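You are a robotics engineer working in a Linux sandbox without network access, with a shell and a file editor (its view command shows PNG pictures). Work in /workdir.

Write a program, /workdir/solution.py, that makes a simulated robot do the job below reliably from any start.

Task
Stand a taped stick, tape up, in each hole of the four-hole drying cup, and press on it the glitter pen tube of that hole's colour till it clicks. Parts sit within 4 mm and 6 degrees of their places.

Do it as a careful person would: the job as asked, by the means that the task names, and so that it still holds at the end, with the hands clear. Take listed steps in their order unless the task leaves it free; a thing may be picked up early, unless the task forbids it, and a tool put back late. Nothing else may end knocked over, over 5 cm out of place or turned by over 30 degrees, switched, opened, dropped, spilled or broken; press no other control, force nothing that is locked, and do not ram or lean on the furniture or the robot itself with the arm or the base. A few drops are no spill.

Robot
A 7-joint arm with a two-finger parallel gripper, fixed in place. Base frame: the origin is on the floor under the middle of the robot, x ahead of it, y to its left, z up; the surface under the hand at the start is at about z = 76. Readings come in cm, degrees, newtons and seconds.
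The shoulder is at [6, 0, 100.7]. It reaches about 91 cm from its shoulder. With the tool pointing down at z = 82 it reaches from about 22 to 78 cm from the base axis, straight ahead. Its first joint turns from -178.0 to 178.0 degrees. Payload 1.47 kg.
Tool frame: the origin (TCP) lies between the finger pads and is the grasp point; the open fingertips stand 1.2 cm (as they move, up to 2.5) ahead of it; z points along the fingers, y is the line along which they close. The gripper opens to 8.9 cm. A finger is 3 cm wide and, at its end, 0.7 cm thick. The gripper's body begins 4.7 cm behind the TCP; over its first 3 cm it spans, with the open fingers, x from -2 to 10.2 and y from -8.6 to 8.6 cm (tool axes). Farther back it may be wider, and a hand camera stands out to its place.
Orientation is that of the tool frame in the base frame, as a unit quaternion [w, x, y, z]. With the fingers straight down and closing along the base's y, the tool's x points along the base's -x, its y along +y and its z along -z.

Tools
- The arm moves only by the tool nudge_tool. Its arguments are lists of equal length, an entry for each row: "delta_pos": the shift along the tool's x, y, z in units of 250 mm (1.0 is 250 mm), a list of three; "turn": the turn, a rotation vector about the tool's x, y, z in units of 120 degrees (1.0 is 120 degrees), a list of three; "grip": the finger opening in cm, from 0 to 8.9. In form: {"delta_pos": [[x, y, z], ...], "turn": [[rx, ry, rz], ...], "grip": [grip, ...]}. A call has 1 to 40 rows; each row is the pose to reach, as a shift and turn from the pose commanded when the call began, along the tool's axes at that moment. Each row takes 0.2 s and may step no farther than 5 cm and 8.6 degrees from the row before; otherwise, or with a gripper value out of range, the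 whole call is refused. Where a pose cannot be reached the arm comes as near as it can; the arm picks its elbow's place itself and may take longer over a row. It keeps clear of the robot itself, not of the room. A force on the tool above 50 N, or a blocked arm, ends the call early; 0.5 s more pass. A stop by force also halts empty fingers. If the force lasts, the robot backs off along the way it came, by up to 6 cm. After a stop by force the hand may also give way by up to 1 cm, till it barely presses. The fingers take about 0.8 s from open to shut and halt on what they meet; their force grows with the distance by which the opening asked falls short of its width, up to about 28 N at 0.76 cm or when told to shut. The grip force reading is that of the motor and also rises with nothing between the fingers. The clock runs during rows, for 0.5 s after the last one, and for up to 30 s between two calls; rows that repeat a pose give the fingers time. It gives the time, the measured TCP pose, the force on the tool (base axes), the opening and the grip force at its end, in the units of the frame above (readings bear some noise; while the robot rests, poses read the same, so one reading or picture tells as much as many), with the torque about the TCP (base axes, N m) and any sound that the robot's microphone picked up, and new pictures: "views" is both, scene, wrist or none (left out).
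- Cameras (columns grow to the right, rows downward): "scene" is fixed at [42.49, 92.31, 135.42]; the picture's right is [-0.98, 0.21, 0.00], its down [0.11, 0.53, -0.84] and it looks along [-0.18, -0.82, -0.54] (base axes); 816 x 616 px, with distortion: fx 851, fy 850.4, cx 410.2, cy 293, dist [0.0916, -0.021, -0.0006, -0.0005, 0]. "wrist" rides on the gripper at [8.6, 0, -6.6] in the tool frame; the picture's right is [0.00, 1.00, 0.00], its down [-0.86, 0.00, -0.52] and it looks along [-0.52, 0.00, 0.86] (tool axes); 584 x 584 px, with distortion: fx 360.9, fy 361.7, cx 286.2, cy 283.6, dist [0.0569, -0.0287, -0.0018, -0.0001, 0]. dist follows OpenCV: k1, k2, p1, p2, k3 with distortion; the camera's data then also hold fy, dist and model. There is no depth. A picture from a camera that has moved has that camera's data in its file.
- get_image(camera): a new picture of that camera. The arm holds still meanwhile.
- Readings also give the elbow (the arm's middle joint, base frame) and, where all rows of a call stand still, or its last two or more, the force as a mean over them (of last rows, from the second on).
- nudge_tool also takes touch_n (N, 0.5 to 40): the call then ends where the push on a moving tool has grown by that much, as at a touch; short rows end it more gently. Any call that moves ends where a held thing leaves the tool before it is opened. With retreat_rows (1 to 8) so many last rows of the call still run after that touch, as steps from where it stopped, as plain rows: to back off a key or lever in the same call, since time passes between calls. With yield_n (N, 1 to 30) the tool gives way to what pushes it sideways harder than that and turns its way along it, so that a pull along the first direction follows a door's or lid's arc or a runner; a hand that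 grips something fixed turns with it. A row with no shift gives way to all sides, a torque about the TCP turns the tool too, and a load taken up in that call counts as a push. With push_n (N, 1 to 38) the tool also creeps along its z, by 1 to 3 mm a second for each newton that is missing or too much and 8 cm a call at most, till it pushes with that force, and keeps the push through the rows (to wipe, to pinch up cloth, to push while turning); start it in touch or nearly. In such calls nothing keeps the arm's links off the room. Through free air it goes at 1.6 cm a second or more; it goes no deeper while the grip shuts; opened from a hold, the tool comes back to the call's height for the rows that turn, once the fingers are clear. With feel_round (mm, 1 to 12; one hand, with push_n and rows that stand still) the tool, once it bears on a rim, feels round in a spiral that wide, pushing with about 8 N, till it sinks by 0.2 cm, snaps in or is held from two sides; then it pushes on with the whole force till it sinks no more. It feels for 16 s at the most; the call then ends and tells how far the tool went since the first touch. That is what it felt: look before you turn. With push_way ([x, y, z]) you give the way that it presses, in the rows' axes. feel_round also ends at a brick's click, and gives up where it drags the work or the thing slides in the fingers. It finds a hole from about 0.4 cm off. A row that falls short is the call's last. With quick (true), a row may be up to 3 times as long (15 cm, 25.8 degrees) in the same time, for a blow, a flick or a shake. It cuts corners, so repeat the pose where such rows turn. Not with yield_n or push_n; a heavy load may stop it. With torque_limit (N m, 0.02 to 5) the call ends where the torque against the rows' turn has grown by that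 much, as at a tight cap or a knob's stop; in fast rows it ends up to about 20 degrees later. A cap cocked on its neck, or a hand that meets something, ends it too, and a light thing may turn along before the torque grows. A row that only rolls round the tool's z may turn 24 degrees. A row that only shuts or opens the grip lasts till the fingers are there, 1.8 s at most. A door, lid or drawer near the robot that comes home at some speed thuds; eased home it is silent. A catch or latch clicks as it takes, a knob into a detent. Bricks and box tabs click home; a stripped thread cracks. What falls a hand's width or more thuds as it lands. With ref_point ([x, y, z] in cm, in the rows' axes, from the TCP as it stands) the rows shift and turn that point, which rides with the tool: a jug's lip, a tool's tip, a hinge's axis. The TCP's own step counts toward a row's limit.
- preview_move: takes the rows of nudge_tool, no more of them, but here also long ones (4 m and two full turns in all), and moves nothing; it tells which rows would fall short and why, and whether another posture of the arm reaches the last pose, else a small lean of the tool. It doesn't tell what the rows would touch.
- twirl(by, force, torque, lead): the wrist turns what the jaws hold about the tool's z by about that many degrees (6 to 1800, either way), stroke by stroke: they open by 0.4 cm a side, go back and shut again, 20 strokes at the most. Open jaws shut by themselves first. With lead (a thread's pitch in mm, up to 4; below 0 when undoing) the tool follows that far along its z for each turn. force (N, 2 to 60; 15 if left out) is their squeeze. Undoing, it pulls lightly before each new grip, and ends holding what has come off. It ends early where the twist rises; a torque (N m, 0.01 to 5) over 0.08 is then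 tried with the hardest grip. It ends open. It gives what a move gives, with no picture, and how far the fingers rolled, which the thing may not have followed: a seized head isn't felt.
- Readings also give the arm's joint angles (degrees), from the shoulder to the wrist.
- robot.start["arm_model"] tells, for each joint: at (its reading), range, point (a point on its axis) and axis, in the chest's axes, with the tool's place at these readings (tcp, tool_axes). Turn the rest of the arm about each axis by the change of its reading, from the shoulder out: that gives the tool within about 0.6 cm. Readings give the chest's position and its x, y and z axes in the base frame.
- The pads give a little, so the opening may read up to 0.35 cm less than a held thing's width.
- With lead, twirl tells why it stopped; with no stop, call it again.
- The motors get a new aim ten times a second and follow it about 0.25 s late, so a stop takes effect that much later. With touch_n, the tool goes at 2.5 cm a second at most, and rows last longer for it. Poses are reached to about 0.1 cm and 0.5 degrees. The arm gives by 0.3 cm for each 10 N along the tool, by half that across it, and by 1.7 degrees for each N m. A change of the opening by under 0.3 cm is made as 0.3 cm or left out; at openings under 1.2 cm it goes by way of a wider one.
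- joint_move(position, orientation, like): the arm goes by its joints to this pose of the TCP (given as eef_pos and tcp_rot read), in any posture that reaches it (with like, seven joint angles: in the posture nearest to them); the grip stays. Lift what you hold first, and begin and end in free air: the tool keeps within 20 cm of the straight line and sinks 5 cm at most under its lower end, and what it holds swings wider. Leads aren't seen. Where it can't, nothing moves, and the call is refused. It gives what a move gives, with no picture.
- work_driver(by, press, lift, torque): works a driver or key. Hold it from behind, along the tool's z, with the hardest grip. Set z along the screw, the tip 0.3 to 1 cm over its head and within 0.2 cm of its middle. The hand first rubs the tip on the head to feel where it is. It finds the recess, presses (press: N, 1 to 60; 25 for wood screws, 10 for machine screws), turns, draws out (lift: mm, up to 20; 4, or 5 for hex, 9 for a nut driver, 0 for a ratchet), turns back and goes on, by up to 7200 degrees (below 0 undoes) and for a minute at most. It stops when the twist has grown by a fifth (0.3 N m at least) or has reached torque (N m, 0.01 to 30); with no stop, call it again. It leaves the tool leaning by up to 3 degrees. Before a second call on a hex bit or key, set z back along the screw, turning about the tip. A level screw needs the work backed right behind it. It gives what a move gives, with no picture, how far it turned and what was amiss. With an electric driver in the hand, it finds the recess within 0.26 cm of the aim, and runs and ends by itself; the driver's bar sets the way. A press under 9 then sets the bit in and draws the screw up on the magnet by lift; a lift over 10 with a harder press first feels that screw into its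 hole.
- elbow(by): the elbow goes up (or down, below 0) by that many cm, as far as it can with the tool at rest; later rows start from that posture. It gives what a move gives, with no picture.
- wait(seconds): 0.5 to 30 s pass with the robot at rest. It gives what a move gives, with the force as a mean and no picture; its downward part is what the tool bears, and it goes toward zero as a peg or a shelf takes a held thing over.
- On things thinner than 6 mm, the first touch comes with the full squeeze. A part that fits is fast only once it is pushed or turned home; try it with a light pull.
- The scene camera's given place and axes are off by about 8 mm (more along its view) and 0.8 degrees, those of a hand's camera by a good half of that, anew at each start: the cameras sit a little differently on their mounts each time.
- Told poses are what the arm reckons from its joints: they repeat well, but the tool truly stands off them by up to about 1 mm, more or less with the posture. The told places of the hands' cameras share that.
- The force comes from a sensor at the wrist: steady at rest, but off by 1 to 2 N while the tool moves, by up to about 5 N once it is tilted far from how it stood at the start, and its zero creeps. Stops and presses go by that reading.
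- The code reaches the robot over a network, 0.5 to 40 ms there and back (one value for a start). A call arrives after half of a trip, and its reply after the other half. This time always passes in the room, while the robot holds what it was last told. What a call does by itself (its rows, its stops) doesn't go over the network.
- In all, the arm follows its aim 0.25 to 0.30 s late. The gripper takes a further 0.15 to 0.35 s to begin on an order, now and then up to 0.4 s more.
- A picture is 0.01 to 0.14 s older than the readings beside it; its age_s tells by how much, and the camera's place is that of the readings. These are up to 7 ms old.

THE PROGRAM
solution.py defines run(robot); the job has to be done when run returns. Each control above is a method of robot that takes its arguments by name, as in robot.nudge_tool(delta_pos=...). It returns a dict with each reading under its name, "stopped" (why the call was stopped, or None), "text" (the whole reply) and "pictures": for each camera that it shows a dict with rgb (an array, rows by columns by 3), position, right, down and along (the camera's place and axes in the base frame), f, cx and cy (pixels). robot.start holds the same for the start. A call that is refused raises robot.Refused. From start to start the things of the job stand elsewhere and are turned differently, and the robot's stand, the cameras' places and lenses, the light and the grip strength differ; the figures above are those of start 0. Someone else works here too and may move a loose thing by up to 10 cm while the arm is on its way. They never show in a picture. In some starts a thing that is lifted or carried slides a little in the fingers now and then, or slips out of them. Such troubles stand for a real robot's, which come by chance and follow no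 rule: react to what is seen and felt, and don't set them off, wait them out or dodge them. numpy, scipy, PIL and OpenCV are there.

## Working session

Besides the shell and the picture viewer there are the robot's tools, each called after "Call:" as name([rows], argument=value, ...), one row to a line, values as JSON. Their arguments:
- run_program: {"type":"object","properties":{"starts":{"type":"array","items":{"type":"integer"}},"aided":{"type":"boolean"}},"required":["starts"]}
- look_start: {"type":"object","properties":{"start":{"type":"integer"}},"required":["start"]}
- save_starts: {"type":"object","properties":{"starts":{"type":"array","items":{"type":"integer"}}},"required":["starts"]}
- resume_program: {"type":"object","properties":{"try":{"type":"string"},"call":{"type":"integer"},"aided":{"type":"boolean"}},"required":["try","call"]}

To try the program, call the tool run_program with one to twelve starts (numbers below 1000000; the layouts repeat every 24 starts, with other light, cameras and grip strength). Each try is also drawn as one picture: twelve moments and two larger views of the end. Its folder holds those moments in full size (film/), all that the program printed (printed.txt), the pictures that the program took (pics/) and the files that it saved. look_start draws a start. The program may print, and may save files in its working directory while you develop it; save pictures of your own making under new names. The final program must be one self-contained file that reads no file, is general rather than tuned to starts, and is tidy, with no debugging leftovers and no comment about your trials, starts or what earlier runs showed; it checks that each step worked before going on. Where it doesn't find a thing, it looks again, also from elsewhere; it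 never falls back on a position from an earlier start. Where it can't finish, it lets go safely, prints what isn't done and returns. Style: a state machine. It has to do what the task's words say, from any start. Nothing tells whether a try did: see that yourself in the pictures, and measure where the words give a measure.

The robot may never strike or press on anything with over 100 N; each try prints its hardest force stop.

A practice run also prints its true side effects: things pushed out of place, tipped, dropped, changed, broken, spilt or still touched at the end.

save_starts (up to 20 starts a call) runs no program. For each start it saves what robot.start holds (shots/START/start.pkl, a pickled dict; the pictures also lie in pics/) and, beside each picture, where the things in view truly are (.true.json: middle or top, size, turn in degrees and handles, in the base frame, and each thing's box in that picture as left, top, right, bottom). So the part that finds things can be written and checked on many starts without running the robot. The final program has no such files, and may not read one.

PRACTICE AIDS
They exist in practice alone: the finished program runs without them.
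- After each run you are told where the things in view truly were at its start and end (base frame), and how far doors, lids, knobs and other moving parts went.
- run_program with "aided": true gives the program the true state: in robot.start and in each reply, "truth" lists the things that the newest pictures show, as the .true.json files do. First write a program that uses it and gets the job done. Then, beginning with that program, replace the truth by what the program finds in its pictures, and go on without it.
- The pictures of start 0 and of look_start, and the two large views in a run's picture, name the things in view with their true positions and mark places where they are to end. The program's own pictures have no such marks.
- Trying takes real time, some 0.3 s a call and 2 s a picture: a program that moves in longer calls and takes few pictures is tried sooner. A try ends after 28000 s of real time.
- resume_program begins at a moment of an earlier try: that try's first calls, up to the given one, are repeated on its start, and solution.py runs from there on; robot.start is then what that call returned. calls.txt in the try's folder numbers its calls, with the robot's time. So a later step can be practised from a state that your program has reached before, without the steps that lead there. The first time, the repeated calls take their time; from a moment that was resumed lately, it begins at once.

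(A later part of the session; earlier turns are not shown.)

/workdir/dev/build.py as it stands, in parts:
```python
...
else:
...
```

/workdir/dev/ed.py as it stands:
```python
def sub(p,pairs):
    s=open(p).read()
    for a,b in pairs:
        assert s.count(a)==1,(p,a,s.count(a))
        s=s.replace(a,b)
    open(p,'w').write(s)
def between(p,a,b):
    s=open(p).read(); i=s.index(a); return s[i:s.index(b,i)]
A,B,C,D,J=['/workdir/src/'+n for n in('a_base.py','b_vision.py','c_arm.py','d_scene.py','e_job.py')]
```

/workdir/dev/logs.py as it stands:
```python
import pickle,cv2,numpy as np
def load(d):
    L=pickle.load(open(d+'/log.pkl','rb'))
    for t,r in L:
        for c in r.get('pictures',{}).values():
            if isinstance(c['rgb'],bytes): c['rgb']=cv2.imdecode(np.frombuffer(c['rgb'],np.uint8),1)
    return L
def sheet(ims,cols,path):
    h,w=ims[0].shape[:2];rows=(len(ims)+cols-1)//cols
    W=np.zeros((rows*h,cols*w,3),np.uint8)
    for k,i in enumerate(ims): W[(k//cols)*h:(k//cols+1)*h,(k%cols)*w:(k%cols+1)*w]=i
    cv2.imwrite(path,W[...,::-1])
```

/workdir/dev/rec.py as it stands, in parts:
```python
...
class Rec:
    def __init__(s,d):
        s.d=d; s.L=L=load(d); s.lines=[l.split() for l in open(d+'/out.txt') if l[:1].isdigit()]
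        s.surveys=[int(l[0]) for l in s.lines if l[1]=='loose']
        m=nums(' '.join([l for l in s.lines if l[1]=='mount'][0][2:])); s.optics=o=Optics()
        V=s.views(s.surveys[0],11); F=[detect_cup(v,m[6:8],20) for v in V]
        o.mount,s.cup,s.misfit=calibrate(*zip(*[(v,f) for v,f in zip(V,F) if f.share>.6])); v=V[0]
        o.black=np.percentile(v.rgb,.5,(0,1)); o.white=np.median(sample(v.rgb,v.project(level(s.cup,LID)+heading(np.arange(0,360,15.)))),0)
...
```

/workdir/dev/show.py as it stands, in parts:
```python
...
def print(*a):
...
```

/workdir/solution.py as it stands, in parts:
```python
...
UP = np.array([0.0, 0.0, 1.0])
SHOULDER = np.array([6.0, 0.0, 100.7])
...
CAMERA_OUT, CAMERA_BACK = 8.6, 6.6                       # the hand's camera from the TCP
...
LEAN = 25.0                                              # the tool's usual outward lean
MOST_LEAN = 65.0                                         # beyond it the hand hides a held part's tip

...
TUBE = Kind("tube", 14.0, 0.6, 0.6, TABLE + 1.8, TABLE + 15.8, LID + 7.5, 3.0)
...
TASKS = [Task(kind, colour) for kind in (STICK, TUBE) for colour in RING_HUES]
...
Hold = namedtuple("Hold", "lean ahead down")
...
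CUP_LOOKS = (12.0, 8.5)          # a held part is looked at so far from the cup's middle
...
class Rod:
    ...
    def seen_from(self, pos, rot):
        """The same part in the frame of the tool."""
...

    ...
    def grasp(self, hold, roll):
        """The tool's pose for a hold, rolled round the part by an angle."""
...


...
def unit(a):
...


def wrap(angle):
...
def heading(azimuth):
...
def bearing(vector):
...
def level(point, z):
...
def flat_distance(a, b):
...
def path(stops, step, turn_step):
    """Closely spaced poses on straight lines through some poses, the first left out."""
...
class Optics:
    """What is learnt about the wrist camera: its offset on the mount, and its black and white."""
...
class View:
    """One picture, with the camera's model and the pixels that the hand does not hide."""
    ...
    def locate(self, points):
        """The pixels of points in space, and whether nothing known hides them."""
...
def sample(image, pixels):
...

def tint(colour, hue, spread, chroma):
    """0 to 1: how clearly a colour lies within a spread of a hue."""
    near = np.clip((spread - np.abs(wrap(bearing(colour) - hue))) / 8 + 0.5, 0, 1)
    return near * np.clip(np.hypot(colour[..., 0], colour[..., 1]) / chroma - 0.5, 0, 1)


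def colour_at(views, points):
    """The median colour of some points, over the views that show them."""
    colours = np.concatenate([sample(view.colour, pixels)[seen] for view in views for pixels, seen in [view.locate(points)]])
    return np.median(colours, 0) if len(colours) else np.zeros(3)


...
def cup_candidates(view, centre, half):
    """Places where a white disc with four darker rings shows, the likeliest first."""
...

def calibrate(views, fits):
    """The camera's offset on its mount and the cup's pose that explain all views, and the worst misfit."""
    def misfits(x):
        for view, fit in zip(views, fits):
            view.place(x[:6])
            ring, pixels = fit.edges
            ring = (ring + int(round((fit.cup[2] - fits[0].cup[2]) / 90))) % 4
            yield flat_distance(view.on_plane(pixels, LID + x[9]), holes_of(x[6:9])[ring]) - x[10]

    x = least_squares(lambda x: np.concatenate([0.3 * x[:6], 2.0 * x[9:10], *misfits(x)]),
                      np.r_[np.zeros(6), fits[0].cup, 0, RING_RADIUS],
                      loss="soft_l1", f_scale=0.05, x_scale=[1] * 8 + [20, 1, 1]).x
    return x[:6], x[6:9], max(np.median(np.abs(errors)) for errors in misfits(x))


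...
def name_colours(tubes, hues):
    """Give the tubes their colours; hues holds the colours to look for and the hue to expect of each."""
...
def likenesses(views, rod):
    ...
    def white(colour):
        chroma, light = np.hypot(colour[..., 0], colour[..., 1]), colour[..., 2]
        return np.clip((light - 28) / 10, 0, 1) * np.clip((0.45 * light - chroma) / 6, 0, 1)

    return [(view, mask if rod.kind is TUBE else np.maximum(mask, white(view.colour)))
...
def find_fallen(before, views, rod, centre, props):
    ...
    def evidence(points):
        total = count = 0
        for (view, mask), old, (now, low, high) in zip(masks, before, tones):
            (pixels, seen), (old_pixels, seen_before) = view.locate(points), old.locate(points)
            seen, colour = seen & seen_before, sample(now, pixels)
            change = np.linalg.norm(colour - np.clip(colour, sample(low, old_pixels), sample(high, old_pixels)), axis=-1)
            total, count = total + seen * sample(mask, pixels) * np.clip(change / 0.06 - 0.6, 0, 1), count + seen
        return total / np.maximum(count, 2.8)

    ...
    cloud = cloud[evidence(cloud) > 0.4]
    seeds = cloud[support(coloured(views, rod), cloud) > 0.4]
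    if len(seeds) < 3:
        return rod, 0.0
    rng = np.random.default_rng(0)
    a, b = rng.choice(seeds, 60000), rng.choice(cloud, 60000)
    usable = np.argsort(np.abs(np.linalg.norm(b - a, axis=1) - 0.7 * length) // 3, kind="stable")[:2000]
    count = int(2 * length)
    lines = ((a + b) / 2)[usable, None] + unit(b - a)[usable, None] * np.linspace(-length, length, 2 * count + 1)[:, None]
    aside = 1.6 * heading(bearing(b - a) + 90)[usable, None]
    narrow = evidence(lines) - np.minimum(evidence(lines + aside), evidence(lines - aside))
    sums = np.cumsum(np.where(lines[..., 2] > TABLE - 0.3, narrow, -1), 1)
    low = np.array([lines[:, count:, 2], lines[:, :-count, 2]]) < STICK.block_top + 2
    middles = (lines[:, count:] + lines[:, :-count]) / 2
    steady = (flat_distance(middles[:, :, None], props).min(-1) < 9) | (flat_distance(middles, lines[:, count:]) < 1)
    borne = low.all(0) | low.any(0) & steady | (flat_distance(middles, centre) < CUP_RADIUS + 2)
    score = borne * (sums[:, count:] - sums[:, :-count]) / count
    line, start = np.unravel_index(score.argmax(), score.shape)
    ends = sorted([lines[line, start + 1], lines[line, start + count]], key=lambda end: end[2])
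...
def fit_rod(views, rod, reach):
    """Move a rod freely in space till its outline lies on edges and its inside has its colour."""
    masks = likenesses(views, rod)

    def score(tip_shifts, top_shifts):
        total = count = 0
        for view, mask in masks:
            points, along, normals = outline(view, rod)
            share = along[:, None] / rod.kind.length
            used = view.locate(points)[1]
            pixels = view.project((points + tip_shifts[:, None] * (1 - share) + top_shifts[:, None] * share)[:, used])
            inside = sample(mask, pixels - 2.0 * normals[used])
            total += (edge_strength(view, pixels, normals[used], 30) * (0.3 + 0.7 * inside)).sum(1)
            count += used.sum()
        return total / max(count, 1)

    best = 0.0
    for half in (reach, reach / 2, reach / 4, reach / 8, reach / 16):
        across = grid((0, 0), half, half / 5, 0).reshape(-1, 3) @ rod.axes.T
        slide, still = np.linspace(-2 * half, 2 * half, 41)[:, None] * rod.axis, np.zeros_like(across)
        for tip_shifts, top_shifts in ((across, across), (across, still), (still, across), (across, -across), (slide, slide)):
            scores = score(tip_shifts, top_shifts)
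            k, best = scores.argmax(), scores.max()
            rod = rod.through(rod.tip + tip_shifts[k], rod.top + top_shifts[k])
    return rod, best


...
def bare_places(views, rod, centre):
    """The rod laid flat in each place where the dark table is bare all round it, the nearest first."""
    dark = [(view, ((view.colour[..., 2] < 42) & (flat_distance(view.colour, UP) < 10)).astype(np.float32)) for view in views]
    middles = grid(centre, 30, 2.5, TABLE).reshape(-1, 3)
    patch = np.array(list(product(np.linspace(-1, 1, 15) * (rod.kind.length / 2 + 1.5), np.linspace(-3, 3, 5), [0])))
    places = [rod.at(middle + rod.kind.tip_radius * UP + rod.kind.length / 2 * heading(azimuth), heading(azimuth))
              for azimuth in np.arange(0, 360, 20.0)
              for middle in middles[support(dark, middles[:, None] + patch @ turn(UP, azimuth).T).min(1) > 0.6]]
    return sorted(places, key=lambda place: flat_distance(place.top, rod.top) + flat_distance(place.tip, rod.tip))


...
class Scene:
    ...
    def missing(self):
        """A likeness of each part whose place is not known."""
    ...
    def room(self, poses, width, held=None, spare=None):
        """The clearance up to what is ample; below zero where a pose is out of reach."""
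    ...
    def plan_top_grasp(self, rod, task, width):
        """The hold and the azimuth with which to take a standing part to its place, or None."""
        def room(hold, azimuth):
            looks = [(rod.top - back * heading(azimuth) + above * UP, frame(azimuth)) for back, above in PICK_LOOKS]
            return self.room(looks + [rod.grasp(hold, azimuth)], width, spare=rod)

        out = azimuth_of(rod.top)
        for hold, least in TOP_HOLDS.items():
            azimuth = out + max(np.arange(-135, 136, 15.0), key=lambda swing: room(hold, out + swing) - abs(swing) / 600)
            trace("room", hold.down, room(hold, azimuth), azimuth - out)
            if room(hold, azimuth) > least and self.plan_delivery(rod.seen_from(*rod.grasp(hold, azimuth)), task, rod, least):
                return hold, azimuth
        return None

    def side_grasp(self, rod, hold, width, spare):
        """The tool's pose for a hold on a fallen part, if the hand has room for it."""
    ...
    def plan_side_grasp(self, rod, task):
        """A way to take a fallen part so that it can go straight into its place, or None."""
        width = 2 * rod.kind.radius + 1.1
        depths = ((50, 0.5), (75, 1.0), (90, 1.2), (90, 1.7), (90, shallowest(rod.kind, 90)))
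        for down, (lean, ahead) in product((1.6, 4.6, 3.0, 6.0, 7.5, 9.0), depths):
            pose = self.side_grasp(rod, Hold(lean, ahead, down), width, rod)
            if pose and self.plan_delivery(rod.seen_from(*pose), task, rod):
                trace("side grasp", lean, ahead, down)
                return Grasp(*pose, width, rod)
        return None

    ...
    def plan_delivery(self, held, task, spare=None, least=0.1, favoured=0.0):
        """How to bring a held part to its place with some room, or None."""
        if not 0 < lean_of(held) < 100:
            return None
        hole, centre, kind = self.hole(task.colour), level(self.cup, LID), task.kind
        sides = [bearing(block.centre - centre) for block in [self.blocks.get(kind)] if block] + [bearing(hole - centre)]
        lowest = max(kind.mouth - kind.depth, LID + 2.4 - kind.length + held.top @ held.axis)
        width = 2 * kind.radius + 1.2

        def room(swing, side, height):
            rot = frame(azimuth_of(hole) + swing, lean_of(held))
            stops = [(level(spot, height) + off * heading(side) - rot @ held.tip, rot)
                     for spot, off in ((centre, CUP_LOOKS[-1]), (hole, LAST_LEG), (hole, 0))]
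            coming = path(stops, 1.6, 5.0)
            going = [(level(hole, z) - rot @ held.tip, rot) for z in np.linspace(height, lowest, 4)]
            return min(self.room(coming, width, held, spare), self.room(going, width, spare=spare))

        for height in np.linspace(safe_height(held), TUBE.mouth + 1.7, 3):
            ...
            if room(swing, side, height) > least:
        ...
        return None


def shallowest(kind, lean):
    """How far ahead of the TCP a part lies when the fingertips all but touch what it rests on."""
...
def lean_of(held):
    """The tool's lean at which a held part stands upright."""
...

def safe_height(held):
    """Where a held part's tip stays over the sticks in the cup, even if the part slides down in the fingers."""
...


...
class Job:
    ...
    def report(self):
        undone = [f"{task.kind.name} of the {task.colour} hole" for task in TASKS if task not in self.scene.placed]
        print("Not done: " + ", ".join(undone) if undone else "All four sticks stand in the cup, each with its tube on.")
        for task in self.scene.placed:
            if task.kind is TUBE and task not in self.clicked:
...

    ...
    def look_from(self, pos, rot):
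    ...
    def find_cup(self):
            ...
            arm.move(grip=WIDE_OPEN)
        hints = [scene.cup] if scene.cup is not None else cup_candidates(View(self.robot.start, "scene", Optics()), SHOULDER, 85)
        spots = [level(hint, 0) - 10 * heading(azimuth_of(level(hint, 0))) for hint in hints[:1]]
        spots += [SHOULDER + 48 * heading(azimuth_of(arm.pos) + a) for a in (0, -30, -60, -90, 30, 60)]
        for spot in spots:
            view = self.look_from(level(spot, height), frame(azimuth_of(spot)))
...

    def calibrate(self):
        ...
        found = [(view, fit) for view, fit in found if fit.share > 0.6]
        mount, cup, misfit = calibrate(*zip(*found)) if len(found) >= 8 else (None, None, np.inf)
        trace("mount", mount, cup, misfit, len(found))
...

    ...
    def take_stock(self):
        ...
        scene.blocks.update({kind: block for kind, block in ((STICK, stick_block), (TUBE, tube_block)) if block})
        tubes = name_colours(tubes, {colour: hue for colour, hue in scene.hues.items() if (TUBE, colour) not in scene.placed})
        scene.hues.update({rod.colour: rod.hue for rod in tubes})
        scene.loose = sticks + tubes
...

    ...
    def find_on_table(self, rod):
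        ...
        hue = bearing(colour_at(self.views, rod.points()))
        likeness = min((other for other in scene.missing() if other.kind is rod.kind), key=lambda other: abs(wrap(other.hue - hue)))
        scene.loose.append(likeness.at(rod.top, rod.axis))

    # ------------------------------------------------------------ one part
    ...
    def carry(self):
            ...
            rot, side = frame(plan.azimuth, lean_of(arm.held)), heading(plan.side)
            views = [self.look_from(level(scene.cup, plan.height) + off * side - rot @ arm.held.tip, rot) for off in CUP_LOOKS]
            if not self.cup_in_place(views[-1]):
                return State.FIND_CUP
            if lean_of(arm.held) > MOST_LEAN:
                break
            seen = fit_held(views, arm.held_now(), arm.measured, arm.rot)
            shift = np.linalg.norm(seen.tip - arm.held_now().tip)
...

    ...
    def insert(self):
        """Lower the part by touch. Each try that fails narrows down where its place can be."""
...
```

```bash
cd /workdir && python - <<'E'
import sys; sys.path.insert(0,'dev')
from ed import *
sub(A,[("# beyond it the hand hides a held part's tip","# beyond it a held part's tip is not measured")])
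sub(D,[('''        depths = ((50, 0.5), (75, 1.0), (90, 1.2), (90, 1.7), (90, shallowest(rod.kind, 90)))
        for down, (lean, ahead) in product((1.6, 4.6, 3.0, 6.0, 7.5, 9.0), depths):
            pose = self.side_grasp(rod, Hold(lean, ahead, down), width, rod)
''','''        depths = ((30, 0.2), (50, 0.5), (75, 1.0), (90, 1.2), (90, 1.7), (90, shallowest(rod.kind, 90)))
        for down, (lean, ahead) in product((1.6, 4.6, 3.0, 6.0, 7.5, 9.0), depths):
            top_clears_palm = down * np.cos(np.radians(lean)) - ahead < 3.5
            pose = top_clears_palm and self.side_grasp(rod, Hold(lean, ahead, down), width, rod)
'''),('''def safe_height(held):''','''def tip_shows(held):
    """Whether the hand's camera sees a held part's tip, which the hand or the part's own top may hide."""
    off_axis = np.cross(held.top - [CAMERA_OUT, 0, -CAMERA_BACK], held.axis)
    return lean_of(held) <= MOST_LEAN and np.linalg.norm(off_axis) > 1.8


def safe_height(held):'''),
('''            azimuth = out + max(np.arange(-135, 136, 15.0), key=lambda swing: room(hold, out + swing) - abs(swing) / 600)
''','''            azimuth = max(out + np.arange(-135, 136, 15.0), key=lambda way: room(hold, way) - abs(way - out) / 600)
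            held = rod.seen_from(*rod.grasp(hold, azimuth))
'''),
('''            if room(hold, azimuth) > least and self.plan_delivery(rod.seen_from(*rod.grasp(hold, azimuth)), task, rod, least):
''','''            if room(hold, azimuth) > least and self.plan_delivery(held, task, rod, least):
'''),
('''        sides = [bearing(block.centre - centre) for block in [self.blocks.get(kind)] if block] + [bearing(hole - centre)]
''','''        sides = [bearing(self.blocks[kind].centre - centre)] if kind in self.blocks else []
        sides.append(bearing(hole - centre))
'''),
])
sub(B,[('''    colours = np.concatenate([sample(view.colour, pixels)[seen] for view in views for pixels, seen in [view.locate(points)]])
''','''    colours = np.concatenate([sample(view.colour, pixels)[seen]
                              for view in views for pixels, seen in [view.locate(points)]])
'''),
('''            change = np.linalg.norm(colour - np.clip(colour, sample(low, old_pixels), sample(high, old_pixels)), axis=-1)
''','''            former = np.clip(colour, sample(low, old_pixels), sample(high, old_pixels))
            change = np.linalg.norm(colour - former, axis=-1)
'''),
('''    lines = ((a + b) / 2)[usable, None] + unit(b - a)[usable, None] * np.linspace(-length, length, 2 * count + 1)[:, None]
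    aside = 1.6 * heading(bearing(b - a) + 90)[usable, None]
''','''    a, b = a[usable, None], b[usable, None]
    lines = (a + b) / 2 + unit(b - a) * np.linspace(-length, length, 2 * count + 1)[:, None]
    aside = 1.6 * heading(bearing(b - a) + 90)
'''),
('''        for tip_shifts, top_shifts in ((across, across), (across, still), (still, across), (across, -across), (slide, slide)):
''','''        moves = ((across, across), (across, still), (still, across), (across, -across), (slide, slide))
        for tip_shifts, top_shifts in moves:
'''),
('''    dark = [(view, ((view.colour[..., 2] < 42) & (flat_distance(view.colour, UP) < 10)).astype(np.float32)) for view in views]
''','''    dark = [(view, np.float32((view.colour[..., 2] < 42) & (chroma_of(view.colour) < 10))) for view in views]
'''),
('''def tint(colour, hue, spread, chroma):''','''def chroma_of(colour):
    return np.hypot(colour[..., 0], colour[..., 1])


def tint(colour, hue, spread, chroma):'''),
('''np.clip(np.hypot(colour[..., 0], colour[..., 1]) / chroma - 0.5, 0, 1)''','''np.clip(chroma_of(colour) / chroma - 0.5, 0, 1)'''),
('''        chroma, light = np.hypot(colour[..., 0], colour[..., 1]), colour[..., 2]
        return np.clip((light - 28) / 10, 0, 1) * np.clip((0.45 * light - chroma) / 6, 0, 1)
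''','''        light = colour[..., 2]
        return np.clip((light - 28) / 10, 0, 1) * np.clip((0.45 * light - chroma_of(colour)) / 6, 0, 1)
'''),
('def calibrate(views, fits):','def fit_mount(views, fits):'),
])
sub(J,[('''            if lean_of(arm.held) > MOST_LEAN:
                break
''','''            if not tip_shows(arm.held):
                break
'''),
('calibrate(*zip(*found))','fit_mount(*zip(*found))'),
('''        hints = [scene.cup] if scene.cup is not None else cup_candidates(View(self.robot.start, "scene", Optics()), SHOULDER, 85)
''','''        hints = [scene.cup]
        if scene.cup is None:
            hints = cup_candidates(View(self.robot.start, "scene", Optics()), SHOULDER, 85)
'''),
('''        tubes = name_colours(tubes, {colour: hue for colour, hue in scene.hues.items() if (TUBE, colour) not in scene.placed})
''','''        wanted = {colour: hue for colour, hue in scene.hues.items() if (TUBE, colour) not in scene.placed}
        tubes = name_colours(tubes, wanted)
'''),
('''        likeness = min((other for other in scene.missing() if other.kind is rod.kind), key=lambda other: abs(wrap(other.hue - hue)))
''','''        likeness = min((other for other in scene.missing() if other.kind is rod.kind),
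                       key=lambda other: abs(wrap(other.hue - hue)))
'''),
('''            views = [self.look_from(level(scene.cup, plan.height) + off * side - rot @ arm.held.tip, rot) for off in CUP_LOOKS]
''','''            over_cup = level(scene.cup, plan.height) - rot @ arm.held.tip
            views = [self.look_from(over_cup + off * side, rot) for off in CUP_LOOKS]
'''),
('''        undone = [f"{task.kind.name} of the {task.colour} hole" for task in TASKS if task not in self.scene.placed]
        print("Not done: " + ", ".join(undone) if undone else "All four sticks stand in the cup, each with its tube on.")
''','''        undone = [f"{task.kind.name} of the {task.colour} hole" for task in TASKS if task not in self.scene.placed]
        print("Not done: " + ", ".join(undone) if undone else "All four sticks stand in the cup with their tubes on.")
'''),
])
E
sed -i 's/o.mount,s.cup,s.misfit=calibrate(/o.mount,s.cup,s.misfit=fit_mount(/' dev/rec.py
python dev/build.py final; awk 'length>120{print FILENAME": "FNR": "length}' solution.py; python - <<'E'
import ast,re,collections
src=open('/workdir/solution.py').read(); t=ast.parse(src)
names=collections.Counter(re.findall(r'[A-Za-z_][A-Za-z_0-9]*',src))
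defs=set()
for n in ast.walk(t):
    if isinstance(n,(ast.FunctionDef,ast.ClassDef)): defs.add(n.name)
    if isinstance(n,ast.Name) and isinstance(n.ctx,ast.Store): defs.add(n.id)
    if isinstance(n,ast.Attribute) and isinstance(n.ctx,ast.Store): defs.add(n.attr)
    if isinstance(n,ast.alias): defs.add((n.asname or n.name).split('.')[0])
print([d for d in defs if names[d]<2])
# unused locals
for f in ast.walk(t):
    if isinstance(f,ast.FunctionDef):
        st={n.id for n in ast.walk(f) if isinstance(n,ast.Name) and isinstance(n.ctx,ast.Store)}|{a.arg for a in f.args.args}
        ld={n.id for n in ast.walk(f) if isinstance(n,ast.Name) and isinstance(n.ctx,ast.Load)}
        u=st-ld-{'_','self'}
        if u: print(f.name,u)
print('trace' in src, len(src.splitlines()))
E
```

```text
['take_stock', 'next_part', 'find_cup', 'search', 'verify', 'calibrate', 'give_up', 'release', 'put_down', 'press', 'carry', 'recover', 'gauge', 'pick', 'pick_fallen']
False 1566
```

Call:
run_program(starts=[100,101,102,103,104,105,106,107,108,109,110,111])

```text
start 100: the program ran to its end; ended at 445 s after 280 calls; force stops 0; side effects: none; picture: runs/026_start100/film.png
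truly, at the start (base frame, cm): four-hole drying cup middle [58.0, 39.8, 81.6], turned 106.0 degrees; taped stick middle [36.5, 51.2, 84.8], turned -24.0 degrees; taped stick middle [40.3, 49.5, 84.8], turned -24.0 degrees; taped stick middle [44.2, 47.8, 84.8], turned -24.0 degrees; taped stick middle [48.0, 46.2, 84.8], turned -24.0 degrees; glitter pen tube middle [64.9, 17.4, 84.8], turned -65.0 degrees; glitter pen tube middle [61.3, 25.0, 84.8], turned -65.0 degrees; glitter pen tube middle [66.7, 13.6, 84.8], turned -65.0 degrees; glitter pen tube middle [63.1, 21.2, 84.8], turned -65.0 degrees; stick block middle [42.3, 48.7, 77.8], turned -24.0 degrees; sponge middle [52.7, 69.0, 77.6]
truly, at the end (base frame, cm): four-hole drying cup middle [58.0, 39.8, 81.6], turned 106.0 degrees; taped stick middle [56.5, 37.3, 86.4], turned -44.0 degrees; taped stick middle [55.4, 41.2, 86.4], turned -69.0 degrees; taped stick middle [60.5, 38.4, 86.4], turned -85.0 degrees; glitter pen tube middle [56.5, 37.3, 98.7], turned 1.0 degrees; glitter pen tube middle [55.4, 41.2, 98.7], turned -48.0 degrees; glitter pen tube middle [59.3, 42.4, 98.7], turned -113.0 degrees; glitter pen tube middle [60.5, 38.4, 98.7], turned 71.0 degrees; stick block middle [42.3, 48.7, 77.8], turned -24.0 degrees
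truly, parts that move: scale tare button slides from 0 (shut) to 2 (open) mm: -0 at the start, -0 to -0 on the way, -0 at the end
All four sticks stand in the cup with their tubes on.

start 101: the program ran to its end; ended at 459 s after 291 calls; force stops 0; side effects: none; picture: runs/026_start101/film.png
truly, at the start (base frame, cm): four-hole drying cup middle [40.1, 36.5, 81.6], turned -131.0 degrees; taped stick middle [23.0, 54.1, 84.8], turned -23.0 degrees; taped stick middle [26.9, 52.4, 84.8], turned -23.0 degrees; taped stick middle [30.7, 50.7, 84.8], turned -23.0 degrees; taped stick middle [34.6, 49.1, 84.8], turned -23.0 degrees; glitter pen tube middle [59.4, 25.5, 84.8], turned -55.0 degrees; glitter pen tube middle [54.5, 32.3, 84.8], turned -55.0 degrees; glitter pen tube middle [61.8, 22.1, 84.8], turned -55.0 degrees; glitter pen tube middle [56.9, 28.9, 84.8], turned -55.0 degrees; peg block middle [58.2, 27.2, 78.3], turned -55.0 degrees
truly, at the end (base frame, cm): four-hole drying cup middle [40.1, 36.5, 81.6], turned -131.0 degrees; taped stick middle [37.1, 36.3, 86.4], turned -63.0 degrees; taped stick middle [40.2, 33.6, 86.4], turned -77.0 degrees; taped stick middle [39.8, 39.4, 86.4], turned -82.0 degrees; taped stick middle [43.0, 36.7, 86.4], turned -68.0 degrees; glitter pen tube middle [43.0, 36.7, 98.7], turned 8.0 degrees; glitter pen tube middle [40.3, 33.6, 98.7], turned -14.0 degrees; glitter pen tube middle [37.1, 36.3, 98.7], turned -26.0 degrees; glitter pen tube middle [39.8, 39.4, 98.7], turned 41.0 degrees; stick block middle [28.8, 51.6, 77.8], turned -23.0 degrees
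All four sticks stand in the cup with their tubes on.

start 102: the program ran to its end; ended at 449 s after 283 calls; force stops 0; side effects: none; picture: runs/026_start102/film.png
truly, at the start (base frame, cm): four-hole drying cup middle [53.2, 35.7, 81.6], turned 161.0 degrees; taped stick middle [38.9, 55.9, 84.8], turned -63.0 degrees; taped stick middle [40.9, 52.1, 84.8], turned -63.0 degrees; taped stick middle [42.8, 48.4, 84.8], turned -63.0 degrees; taped stick middle [44.7, 44.7, 84.8], turned -63.0 degrees; glitter pen tube middle [74.3, 25.2, 84.8], turned -32.0 degrees; glitter pen tube middle [67.1, 29.7, 84.8], turned -32.0 degrees; glitter pen tube middle [77.8, 23.0, 84.8], turned -32.0 degrees; glitter pen tube middle [70.7, 27.4, 84.8], turned -32.0 degrees; stick block middle [41.8, 50.3, 77.8], turned -63.0 degrees; peg block middle [72.5, 26.3, 78.3], turned -32.0 degrees; wooden coaster middle [70.0, 49.5, 76.4], turned -50.0 degrees
truly, at the end (base frame, cm): four-hole drying cup middle [53.2, 35.7, 81.6], turned 161.0 degrees; taped stick middle [50.5, 34.5, 86.4], turned -99.0 degrees; taped stick middle [51.9, 38.3, 86.4], turned -97.0 degrees; taped stick middle [54.3, 33.1, 86.4], turned -81.0 degrees; taped stick middle [55.8, 36.9, 86.4], turned -74.0 degrees; glitter pen tube middle [54.4, 33.1, 98.7], turned -3.0 degrees; glitter pen tube middle [50.5, 34.5, 98.7], turned -65.0 degrees; glitter pen tube middle [51.9, 38.3, 98.7], turned -3.0 degrees; glitter pen tube middle [55.8, 36.9, 98.7], turned 36.0 degrees; stick block middle [41.8, 50.2, 77.8], turned -63.0 degrees
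truly, parts that move: scale tare button slides from 0 (shut) to 2 (open) mm: -0 at the start, -0 to -0 on the way, -0 at the end
All four sticks stand in the cup with their tubes on.

start 103: the program ran to its end; ended at 441 s after 285 calls; force stops 0; side effects: none; picture: runs/026_start103/film.png
truly, at the start (base frame, cm): four-hole drying cup middle [45.7, 35.5, 81.6], turned 71.0 degrees; taped stick middle [30.6, 52.6, 84.8], turned -46.0 degrees; taped stick middle [33.6, 49.6, 84.8], turned -46.0 degrees; taped stick middle [36.5, 46.6, 84.8], turned -46.0 degrees; taped stick middle [39.5, 43.6, 84.8], turned -46.0 degrees; glitter pen tube middle [64.5, 17.7, 84.8], turned -32.0 degrees; glitter pen tube middle [57.4, 22.2, 84.8], turned -32.0 degrees; glitter pen tube middle [68.1, 15.4, 84.8], turned -32.0 degrees; glitter pen tube middle [61.0, 19.9, 84.8], turned -32.0 degrees
truly, at the end (base frame, cm): four-hole drying cup middle [45.7, 35.5, 81.6], turned 71.0 degrees; taped stick middle [43.0, 34.2, 86.4], turned -67.0 degrees; taped stick middle [44.3, 38.1, 86.4], turned -107.0 degrees; taped stick middle [46.9, 32.8, 86.4], turned -78.0 degrees; taped stick middle [48.2, 36.7, 86.4], turned -71.0 degrees; glitter pen tube middle [43.0, 34.2, 98.7], turned -6.0 degrees; glitter pen tube middle [44.3, 38.1, 98.7], turned 18.0 degrees; glitter pen tube middle [48.2, 36.7, 98.7], turned -80.0 degrees; glitter pen tube middle [46.9, 32.8, 98.7], turned 31.0 degrees; stick block middle [35.1, 48.1, 77.8], turned -45.0 degrees
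truly, parts that move: scale tare button slides from 0 (shut) to 2 (open) mm: -0 at the start, -0 to -0 on the way, -0 at the end; bottle tip cap turns from 0 (shut) to 100 (open) degrees: 72 at the start, 72 to 72 on the way, 72 at the end
All four sticks stand in the cup with their tubes on.

start 104: the program ran to its end; ended at 453 s after 281 calls; force stops 0; side effects: none; picture: runs/026_start104/film.png
truly, at the start (base frame, cm): four-hole drying cup middle [46.7, 46.6, 81.6], turned 169.0 degrees; taped stick middle [27.0, 60.5, 84.8], turned -40.0 degrees; taped stick middle [30.2, 57.9, 84.8], turned -40.0 degrees; taped stick middle [33.4, 55.2, 84.8], turned -40.0 degrees; taped stick middle [36.7, 52.5, 84.8], turned -40.0 degrees; glitter pen tube middle [65.0, 36.1, 84.8], turned -23.0 degrees; glitter pen tube middle [57.3, 39.4, 84.8], turned -23.0 degrees; glitter pen tube middle [68.9, 34.5, 84.8], turned -23.0 degrees; glitter pen tube middle [61.1, 37.8, 84.8], turned -23.0 degrees
truly, at the end (base frame, cm): four-hole drying cup middle [46.7, 46.6, 81.6], turned 170.0 degrees; taped stick middle [44.3, 44.9, 86.4], turned -60.0 degrees; taped stick middle [45.0, 49.0, 86.4], turned -101.0 degrees; taped stick middle [48.4, 44.2, 86.4], turned -71.0 degrees; taped stick middle [49.1, 48.3, 86.4], turned -64.0 degrees; glitter pen tube middle [48.4, 44.2, 98.7], turned -11.0 degrees; glitter pen tube middle [44.3, 45.0, 98.7], turned -11.0 degrees; glitter pen tube middle [45.0, 49.0, 98.7], turned -58.0 degrees; glitter pen tube middle [49.1, 48.3, 98.7], turned 51.0 degrees; stick block middle [31.8, 56.5, 77.8], turned -40.0 degrees
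truly, parts that move: scale tare button slides from 0 (shut) to 2 (open) mm: -0 at the start, -0 to -0 on the way, -0 at the end
All four sticks stand in the cup with their tubes on.

start 105: the program ran to its end; ended at 671 s after 411 calls; force stops 0; side effects: none; picture: runs/026_start105/film.png
truly, at the start (base frame, cm): four-hole drying cup middle [50.5, 49.4, 81.6], turned -157.0 degrees; taped stick middle [27.5, 54.4, 84.8], turned -46.0 degrees; taped stick middle [30.5, 51.4, 84.8], turned -46.0 degrees; taped stick middle [33.4, 48.3, 84.8], turned -46.0 degrees; taped stick middle [36.3, 45.3, 84.8], turned -46.0 degrees; glitter pen tube middle [67.7, 29.9, 84.8], turned -24.0 degrees; glitter pen tube middle [60.0, 33.3, 84.8], turned -24.0 degrees; glitter pen tube middle [71.6, 28.2, 84.8], turned -24.0 degrees; glitter pen tube middle [63.9, 31.6, 84.8], turned -24.0 degrees; stick block middle [31.9, 49.8, 77.8], turned -46.0 degrees
truly, at the end (base frame, cm): four-hole drying cup middle [49.8, 49.6, 81.6], turned -145.0 degrees; taped stick middle [49.3, 46.7, 86.4], turned -55.0 degrees; taped stick middle [47.0, 50.1, 86.4], turned -81.0 degrees; taped stick middle [52.6, 49.1, 86.4], turned -64.0 degrees; taped stick middle [50.3, 52.4, 86.4], turned -56.0 degrees; glitter pen tube middle [67.7, 30.0, 84.8], turned -24.0 degrees; glitter pen tube middle [60.0, 33.4, 84.8], turned -24.0 degrees; glitter pen tube middle [40.0, 43.8, 76.6], turned 141.0 degrees; glitter pen tube middle [50.3, 52.4, 98.7], turned 54.0 degrees; stick block middle [31.9, 49.9, 77.8], turned -46.0 degrees
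truly, parts that move: scale tare button slides from 0 (shut) to 2 (open) mm: -0 at the start, -0 to -0 on the way, -0 at the end
CARRY: the part slipped out of the fingers
INSERT: the part did not go in
INSERT: the part did not go in
RECOVER: it found no way there; nothing moved
RECOVER: it found no way there; nothing moved
RECOVER: it found no way there; nothing moved
RECOVER: it found no way there; nothing moved
RECOVER: it found no way there; nothing moved
Not done: tube of the red hole, tube of the orange hole, tube of the teal hole

start 106: the program ran to its end; ended at 466 s after 291 calls; force stops 0; side effects: none; picture: runs/026_start106/film.png
truly, at the start (base frame, cm): four-hole drying cup middle [37.6, 37.8, 81.6], turned -81.0 degrees; taped stick middle [35.6, 57.7, 84.8], turned -48.0 degrees; taped stick middle [38.4, 54.6, 84.8], turned -48.0 degrees; taped stick middle [41.2, 51.5, 84.8], turned -48.0 degrees; taped stick middle [44.1, 48.4, 84.8], turned -48.0 degrees; glitter pen tube middle [56.3, 24.2, 84.8], turned -62.0 degrees; glitter pen tube middle [52.4, 31.6, 84.8], turned -62.0 degrees; glitter pen tube middle [58.3, 20.5, 84.8], turned -62.0 degrees; glitter pen tube middle [54.3, 27.9, 84.8], turned -62.0 degrees; peg block middle [55.3, 26.1, 78.3], turned -62.0 degrees
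truly, at the end (base frame, cm): four-hole drying cup middle [37.6, 37.8, 81.6], turned -81.0 degrees; taped stick middle [35.8, 35.4, 86.4], turned -61.0 degrees; taped stick middle [35.2, 39.4, 86.4], turned -83.0 degrees; taped stick middle [39.9, 36.1, 86.4], turned -49.0 degrees; taped stick middle [39.2, 40.1, 86.4], turned -63.0 degrees; glitter pen tube middle [39.2, 40.1, 98.7], turned 39.0 degrees; glitter pen tube middle [39.9, 36.1, 98.7], turned -20.0 degrees; glitter pen tube middle [35.9, 35.4, 98.7], turned -31.0 degrees; glitter pen tube middle [35.2, 39.4, 98.7], turned -82.0 degrees; stick block middle [39.8, 53.1, 77.8], turned -48.0 degrees
truly, parts that move: scale tare button slides from 0 (shut) to 2 (open) mm: -0 at the start, -0 to -0 on the way, -0 at the end
All four sticks stand in the cup with their tubes on.

start 107: the program ran to its end; ended at 474 s after 287 calls; force stops 0; side effects: none; picture: runs/026_start107/film.png
truly, at the start (base frame, cm): four-hole drying cup middle [46.2, 39.6, 81.6], turned 124.0 degrees; taped stick middle [30.3, 53.7, 84.8], turned -11.0 degrees; taped stick middle [34.4, 53.0, 84.8], turned -11.0 degrees; taped stick middle [38.6, 52.2, 84.8], turned -11.0 degrees; taped stick middle [42.7, 51.4, 84.8], turned -11.0 degrees; glitter pen tube middle [59.9, 25.7, 84.8], turned -55.0 degrees; glitter pen tube middle [55.1, 32.6, 84.8], turned -55.0 degrees; glitter pen tube middle [62.3, 22.3, 84.8], turned -55.0 degrees; glitter pen tube middle [57.5, 29.1, 84.8], turned -55.0 degrees; peg block middle [58.7, 27.4, 78.3], turned -55.0 degrees
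truly, at the end (base frame, cm): four-hole drying cup middle [46.2, 39.6, 81.6], turned 124.0 degrees; taped stick middle [43.3, 40.2, 86.4], turned -60.0 degrees; taped stick middle [45.6, 36.8, 86.4], turned -74.0 degrees; taped stick middle [46.7, 42.4, 86.4], turned -95.0 degrees; taped stick middle [49.0, 39.1, 86.4], turned -67.0 degrees; glitter pen tube middle [45.7, 36.8, 98.7], turned -21.0 degrees; glitter pen tube middle [43.3, 40.2, 98.7], turned -15.0 degrees; glitter pen tube middle [46.7, 42.4, 98.7], turned -102.0 degrees; glitter pen tube middle [49.0, 39.1, 98.7], turned -118.0 degrees; stick block middle [36.5, 52.6, 77.8], turned -11.0 degrees
truly, parts that move: scale tare button slides from 0 (shut) to 2 (open) mm: -0 at the start, -0 to -0 on the way, -0 at the end
All four sticks stand in the cup with their tubes on.

start 108: the program ran to its end; ended at 446 s after 279 calls; force stops 0; side effects: none; picture: runs/026_start108/film.png
truly, at the start (base frame, cm): four-hole drying cup middle [44.2, 45.5, 81.6], turned 144.0 degrees; taped stick middle [19.7, 59.5, 84.8], turned -33.0 degrees; taped stick middle [23.3, 57.3, 84.8], turned -33.0 degrees; taped stick middle [26.8, 55.0, 84.8], turned -33.0 degrees; taped stick middle [30.3, 52.7, 84.8], turned -33.0 degrees; glitter pen tube middle [45.9, 27.1, 84.8], turned -41.0 degrees; glitter pen tube middle [39.6, 32.6, 84.8], turned -41.0 degrees; glitter pen tube middle [49.1, 24.3, 84.8], turned -41.0 degrees; glitter pen tube middle [42.8, 29.8, 84.8], turned -41.0 degrees; stick block middle [25.0, 56.1, 77.8], turned -33.0 degrees
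truly, at the end (base frame, cm): four-hole drying cup middle [44.2, 45.5, 81.6], turned 144.0 degrees; taped stick middle [41.2, 45.0, 86.4], turned -72.0 degrees; taped stick middle [44.6, 42.6, 86.5], turned -73.0 degrees; taped stick middle [43.6, 48.3, 86.4], turned -78.0 degrees; taped stick middle [47.0, 45.9, 86.4], turned -62.0 degrees; glitter pen tube middle [44.6, 42.8, 98.7], turned 3.0 degrees; glitter pen tube middle [41.2, 45.0, 98.7], turned -33.0 degrees; glitter pen tube middle [43.6, 48.3, 98.7], turned -62.0 degrees; glitter pen tube middle [47.0, 45.9, 98.7], turned 74.0 degrees; stick block middle [25.1, 56.1, 77.8], turned -33.0 degrees; peg block middle [44.2, 28.4, 78.3], turned -41.0 degrees
truly, parts that move: scale tare button slides from 0 (shut) to 2 (open) mm: -0 at the start, -0 to -0 on the way, -0 at the end
All four sticks stand in the cup with their tubes on.

start 109: the program ran to its end; ended at 551 s after 336 calls; force stops 0; side effects: none; picture: runs/026_start109/film.png
truly, at the start (base frame, cm): four-hole drying cup middle [54.5, 40.3, 81.6], turned -113.0 degrees; taped stick middle [42.3, 60.4, 84.8], turned -58.0 degrees; taped stick middle [44.5, 56.8, 84.8], turned -58.0 degrees; taped stick middle [46.7, 53.3, 84.8], turned -58.0 degrees; taped stick middle [49.0, 49.7, 84.8], turned -58.0 degrees; glitter pen tube middle [66.9, 17.2, 84.8], turned -78.0 degrees; glitter pen tube middle [65.1, 25.4, 84.8], turned -78.0 degrees; glitter pen tube middle [67.8, 13.1, 84.8], turned -78.0 degrees; glitter pen tube middle [66.0, 21.3, 84.8], turned -78.0 degrees
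truly, at the end (base frame, cm): four-hole drying cup middle [54.5, 40.3, 81.6], turned -113.0 degrees; taped stick middle [53.4, 42.9, 86.4], turned -108.0 degrees; taped stick middle [51.8, 39.1, 86.4], turned -64.0 degrees; taped stick middle [55.6, 37.5, 86.4], turned -72.0 degrees; taped stick middle [57.2, 41.3, 86.4], turned -67.0 degrees; glitter pen tube middle [57.2, 41.3, 98.7], turned -148.0 degrees; glitter pen tube middle [55.6, 37.5, 98.7], turned -51.0 degrees; glitter pen tube middle [51.8, 39.2, 98.7], turned -49.0 degrees; glitter pen tube middle [53.4, 42.9, 98.7], turned -114.0 degrees; stick block middle [45.6, 55.0, 77.8], turned -58.0 degrees
truly, parts that move: scale tare button slides from 0 (shut) to 2 (open) mm: -0 at the start, -0 to -0 on the way, -0 at the end
INSERT: the part did not go in
GAUGE: the part slipped out of the fingers
All four sticks stand in the cup with their tubes on.

start 110: the program ran to its end; ended at 458 s after 280 calls; force stops 0; side effects: none; picture: runs/026_start110/film.png
truly, at the start (base frame, cm): four-hole drying cup middle [55.9, 31.5, 81.6], turned 50.0 degrees; taped stick middle [36.1, 45.8, 84.8], turned -33.0 degrees; taped stick middle [39.6, 43.5, 84.8], turned -33.0 degrees; taped stick middle [43.1, 41.2, 84.8], turned -33.0 degrees; taped stick middle [46.6, 38.9, 84.8], turned -33.0 degrees; glitter pen tube middle [73.8, 15.2, 84.8], turned -70.0 degrees; glitter pen tube middle [70.9, 23.1, 84.8], turned -70.0 degrees; glitter pen tube middle [75.2, 11.2, 84.8], turned -70.0 degrees; glitter pen tube middle [72.3, 19.1, 84.8], turned -70.0 degrees; stick block middle [41.3, 42.3, 77.8], turned -33.0 degrees
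truly, at the end (base frame, cm): four-hole drying cup middle [55.9, 31.5, 81.6], turned 50.0 degrees; taped stick middle [53.0, 31.2, 86.4], turned -56.0 degrees; taped stick middle [56.1, 28.5, 86.4], turned -86.0 degrees; taped stick middle [55.6, 34.3, 86.4], turned -76.0 degrees; taped stick middle [58.7, 31.7, 86.4], turned -76.0 degrees; glitter pen tube middle [53.0, 31.2, 98.7], turned -78.0 degrees; glitter pen tube middle [55.6, 34.3, 98.7], turned 4.0 degrees; glitter pen tube middle [58.7, 31.7, 98.7], turned -48.0 degrees; glitter pen tube middle [56.2, 28.5, 98.7], turned -11.0 degrees; stick block middle [41.4, 42.3, 77.8], turned -33.0 degrees
truly, parts that move: scale tare button slides from 0 (shut) to 2 (open) mm: -0 at the start, -0 to -0 on the way, -0 at the end
All four sticks stand in the cup with their tubes on.

start 111: the program ran to its end; ended at 438 s after 280 calls; force stops 0; side effects: none; picture: runs/026_start111/film.png
truly, at the start (base frame, cm): four-hole drying cup middle [52.4, 34.8, 81.6], turned 55.0 degrees; taped stick middle [33.2, 52.9, 84.8], turned -46.0 degrees; taped stick middle [36.1, 49.8, 84.8], turned -46.0 degrees; taped stick middle [39.0, 46.8, 84.8], turned -46.0 degrees; taped stick middle [42.0, 43.8, 84.8], turned -46.0 degrees; glitter pen tube middle [64.7, 21.2, 84.8], turned -14.0 degrees; glitter pen tube middle [56.6, 23.3, 84.8], turned -14.0 degrees; glitter pen tube middle [68.8, 20.1, 84.8], turned -14.0 degrees; glitter pen tube middle [60.6, 22.2, 84.8], turned -14.0 degrees; peg block middle [62.7, 21.7, 78.3], turned -14.0 degrees
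truly, at the end (base frame, cm): four-hole drying cup middle [52.4, 34.8, 81.6], turned 55.0 degrees; taped stick middle [49.5, 34.2, 86.4], turned -70.0 degrees; taped stick middle [52.9, 31.9, 86.4], turned -85.0 degrees; taped stick middle [51.9, 37.6, 86.4], turned -76.0 degrees; taped stick middle [55.3, 35.2, 86.4], turned -74.0 degrees; glitter pen tube middle [49.5, 34.2, 98.7], turned -86.0 degrees; glitter pen tube middle [51.9, 37.6, 98.7], turned 15.0 degrees; glitter pen tube middle [55.3, 35.2, 98.7], turned 79.0 degrees; glitter pen tube middle [52.9, 31.9, 98.7], turned 43.0 degrees; stick block middle [37.6, 48.3, 77.8], turned -46.0 degrees
truly, parts that move: scale tare button slides from 0 (shut) to 2 (open) mm: -0 at the start, -0 to -0 on the way, -0 at the end
All four sticks stand in the cup with their tubes on.
```

View /workdir/runs/026_start105/film.png

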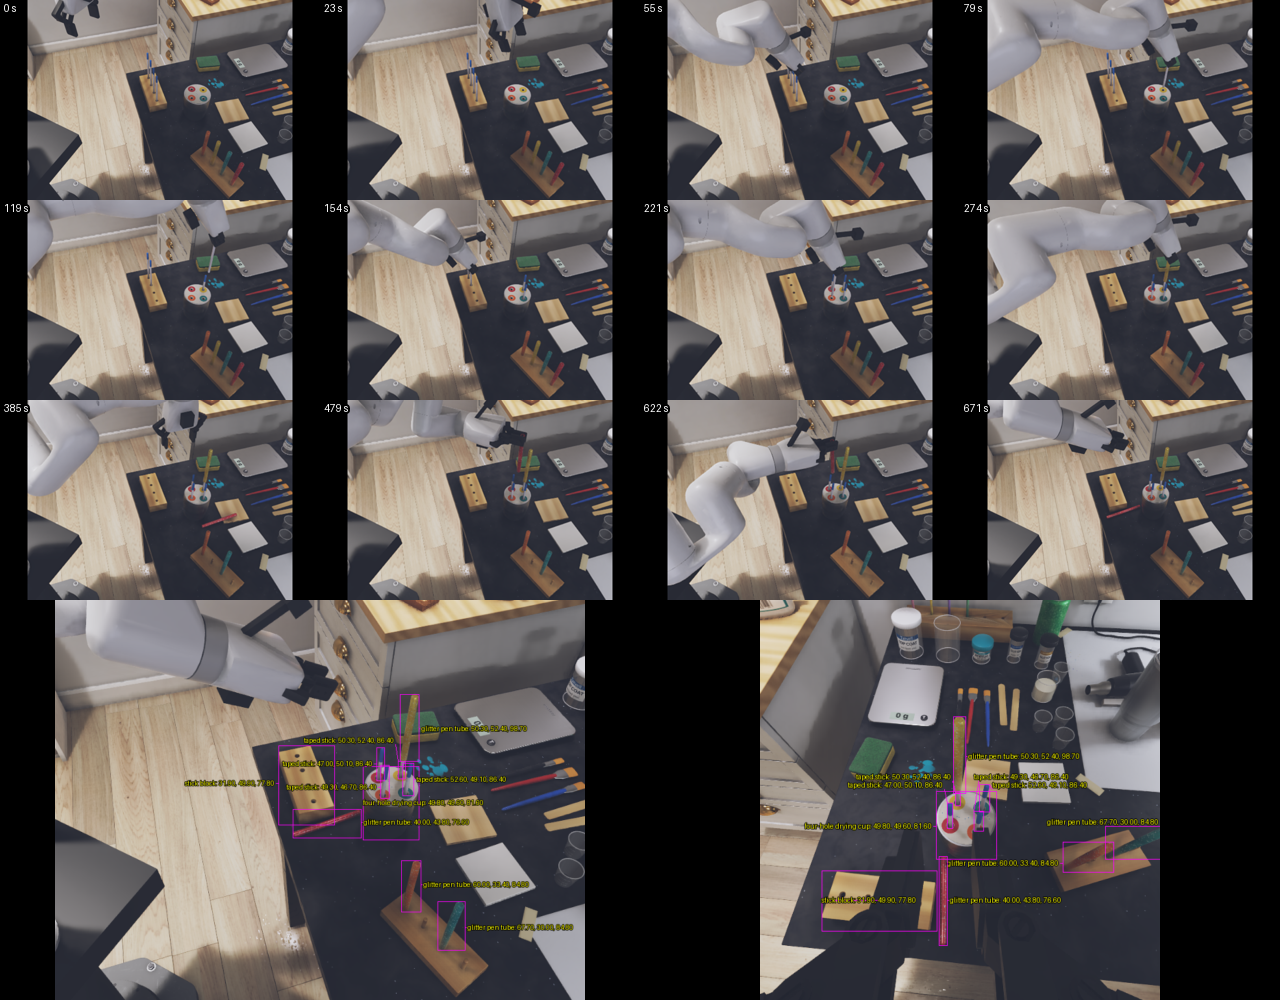

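```bash
cd /workdir && ls runs/026_start105 && sed -n '1,3p;400,412p' runs/026_start105/calls.txt | cut -c1-220; cp solution.py final_026.py; python dev/build.py dev
```

```text
calls.txt
film
film.png
pics
printed.txt
solution.py
1 1.2 s nudge_tool
2 5.7 s nudge_tool
3 6.4 s nudge_tool
400 646.6 s nudge_tool
401 647.5 s nudge_tool
402 655.3 s nudge_tool
403 663.0 s nudge_tool
404 667.4 s nudge_tool
405 668.5 s nudge_tool
406 671.3 s nudge_tool
```

Call:
run_program(starts=[105,109], aided=true)

```text
start 105: the program ran to its end; ended at 444 s after 283 calls; force stops 0; side effects: none; picture: runs/027_start105/film.png
truly, at the start (base frame, cm): four-hole drying cup middle [50.5, 49.4, 81.6], turned -157.0 degrees; taped stick middle [27.5, 54.4, 84.8], turned -46.0 degrees; taped stick middle [30.5, 51.4, 84.8], turned -46.0 degrees; taped stick middle [33.4, 48.3, 84.8], turned -46.0 degrees; taped stick middle [36.3, 45.3, 84.8], turned -46.0 degrees; glitter pen tube middle [67.7, 29.9, 84.8], turned -24.0 degrees; glitter pen tube middle [60.0, 33.3, 84.8], turned -24.0 degrees; glitter pen tube middle [71.6, 28.2, 84.8], turned -24.0 degrees; glitter pen tube middle [63.9, 31.6, 84.8], turned -24.0 degrees; stick block middle [31.9, 49.8, 77.8], turned -46.0 degrees
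truly, at the end (base frame, cm): four-hole drying cup middle [50.5, 49.4, 81.6], turned -157.0 degrees; taped stick middle [49.4, 46.7, 86.4], turned -66.0 degrees; taped stick middle [47.8, 50.4, 86.4], turned -59.0 degrees; taped stick middle [53.2, 48.3, 86.4], turned -76.0 degrees; taped stick middle [51.6, 52.1, 86.4], turned -68.0 degrees; glitter pen tube middle [53.2, 48.3, 98.7], turned 64.0 degrees; glitter pen tube middle [49.5, 46.7, 98.7], turned -9.0 degrees; glitter pen tube middle [47.8, 50.4, 98.7], turned 48.0 degrees; glitter pen tube middle [51.6, 52.1, 98.7], turned 54.0 degrees; stick block middle [31.9, 49.9, 77.8], turned -47.0 degrees
truly, parts that move: scale tare button slides from 0 (shut) to 2 (open) mm: -0 at the start, -0 to -0 on the way, -0 at the end
All four sticks stand in the cup with their tubes on.

start 109: the program ran to its end; ended at 586 s after 362 calls; force stops 0; side effects: none; picture: runs/027_start109/film.png
truly, at the start (base frame, cm): four-hole drying cup middle [54.5, 40.3, 81.6], turned -113.0 degrees; taped stick middle [42.3, 60.4, 84.8], turned -58.0 degrees; taped stick middle [44.5, 56.8, 84.8], turned -58.0 degrees; taped stick middle [46.7, 53.3, 84.8], turned -58.0 degrees; taped stick middle [49.0, 49.7, 84.8], turned -58.0 degrees; glitter pen tube middle [66.9, 17.2, 84.8], turned -78.0 degrees; glitter pen tube middle [65.1, 25.4, 84.8], turned -78.0 degrees; glitter pen tube middle [67.8, 13.1, 84.8], turned -78.0 degrees; glitter pen tube middle [66.0, 21.3, 84.8], turned -78.0 degrees
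truly, at the end (base frame, cm): four-hole drying cup middle [54.5, 40.3, 81.6], turned -113.0 degrees; taped stick middle [51.8, 39.1, 86.4], turned -67.0 degrees; taped stick middle [53.4, 42.9, 86.4], turned -100.0 degrees; taped stick middle [55.5, 37.5, 86.4], turned -72.0 degrees; taped stick middle [57.1, 41.3, 86.4], turned -68.0 degrees; glitter pen tube middle [57.1, 41.3, 98.7], turned -139.0 degrees; glitter pen tube middle [65.1, 25.4, 84.8], turned -78.0 degrees; glitter pen tube middle [67.7, 13.1, 84.8], turned -78.0 degrees; glitter pen tube middle [41.7, 32.1, 76.6], turned 134.0 degrees; stick block middle [45.7, 55.0, 77.8], turned -58.0 degrees
truly, parts that move: scale tare button slides from 0 (shut) to 2 (open) mm: -0 at the start, -0 to -0 on the way, -0 at the end
CARRY: the part slipped out of the fingers
RECOVER: the hand did not get to its place
INSERT: the part did not go in
INSERT: the part did not go in
RECOVER: it found no way there; nothing moved
RECOVER: it found no way there; nothing moved
RECOVER: it found no way there; nothing moved
RECOVER: it found no way there; nothing moved
RECOVER: it found no way there; nothing moved
Not done: tube of the red hole, tube of the orange hole, tube of the yellow hole
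```

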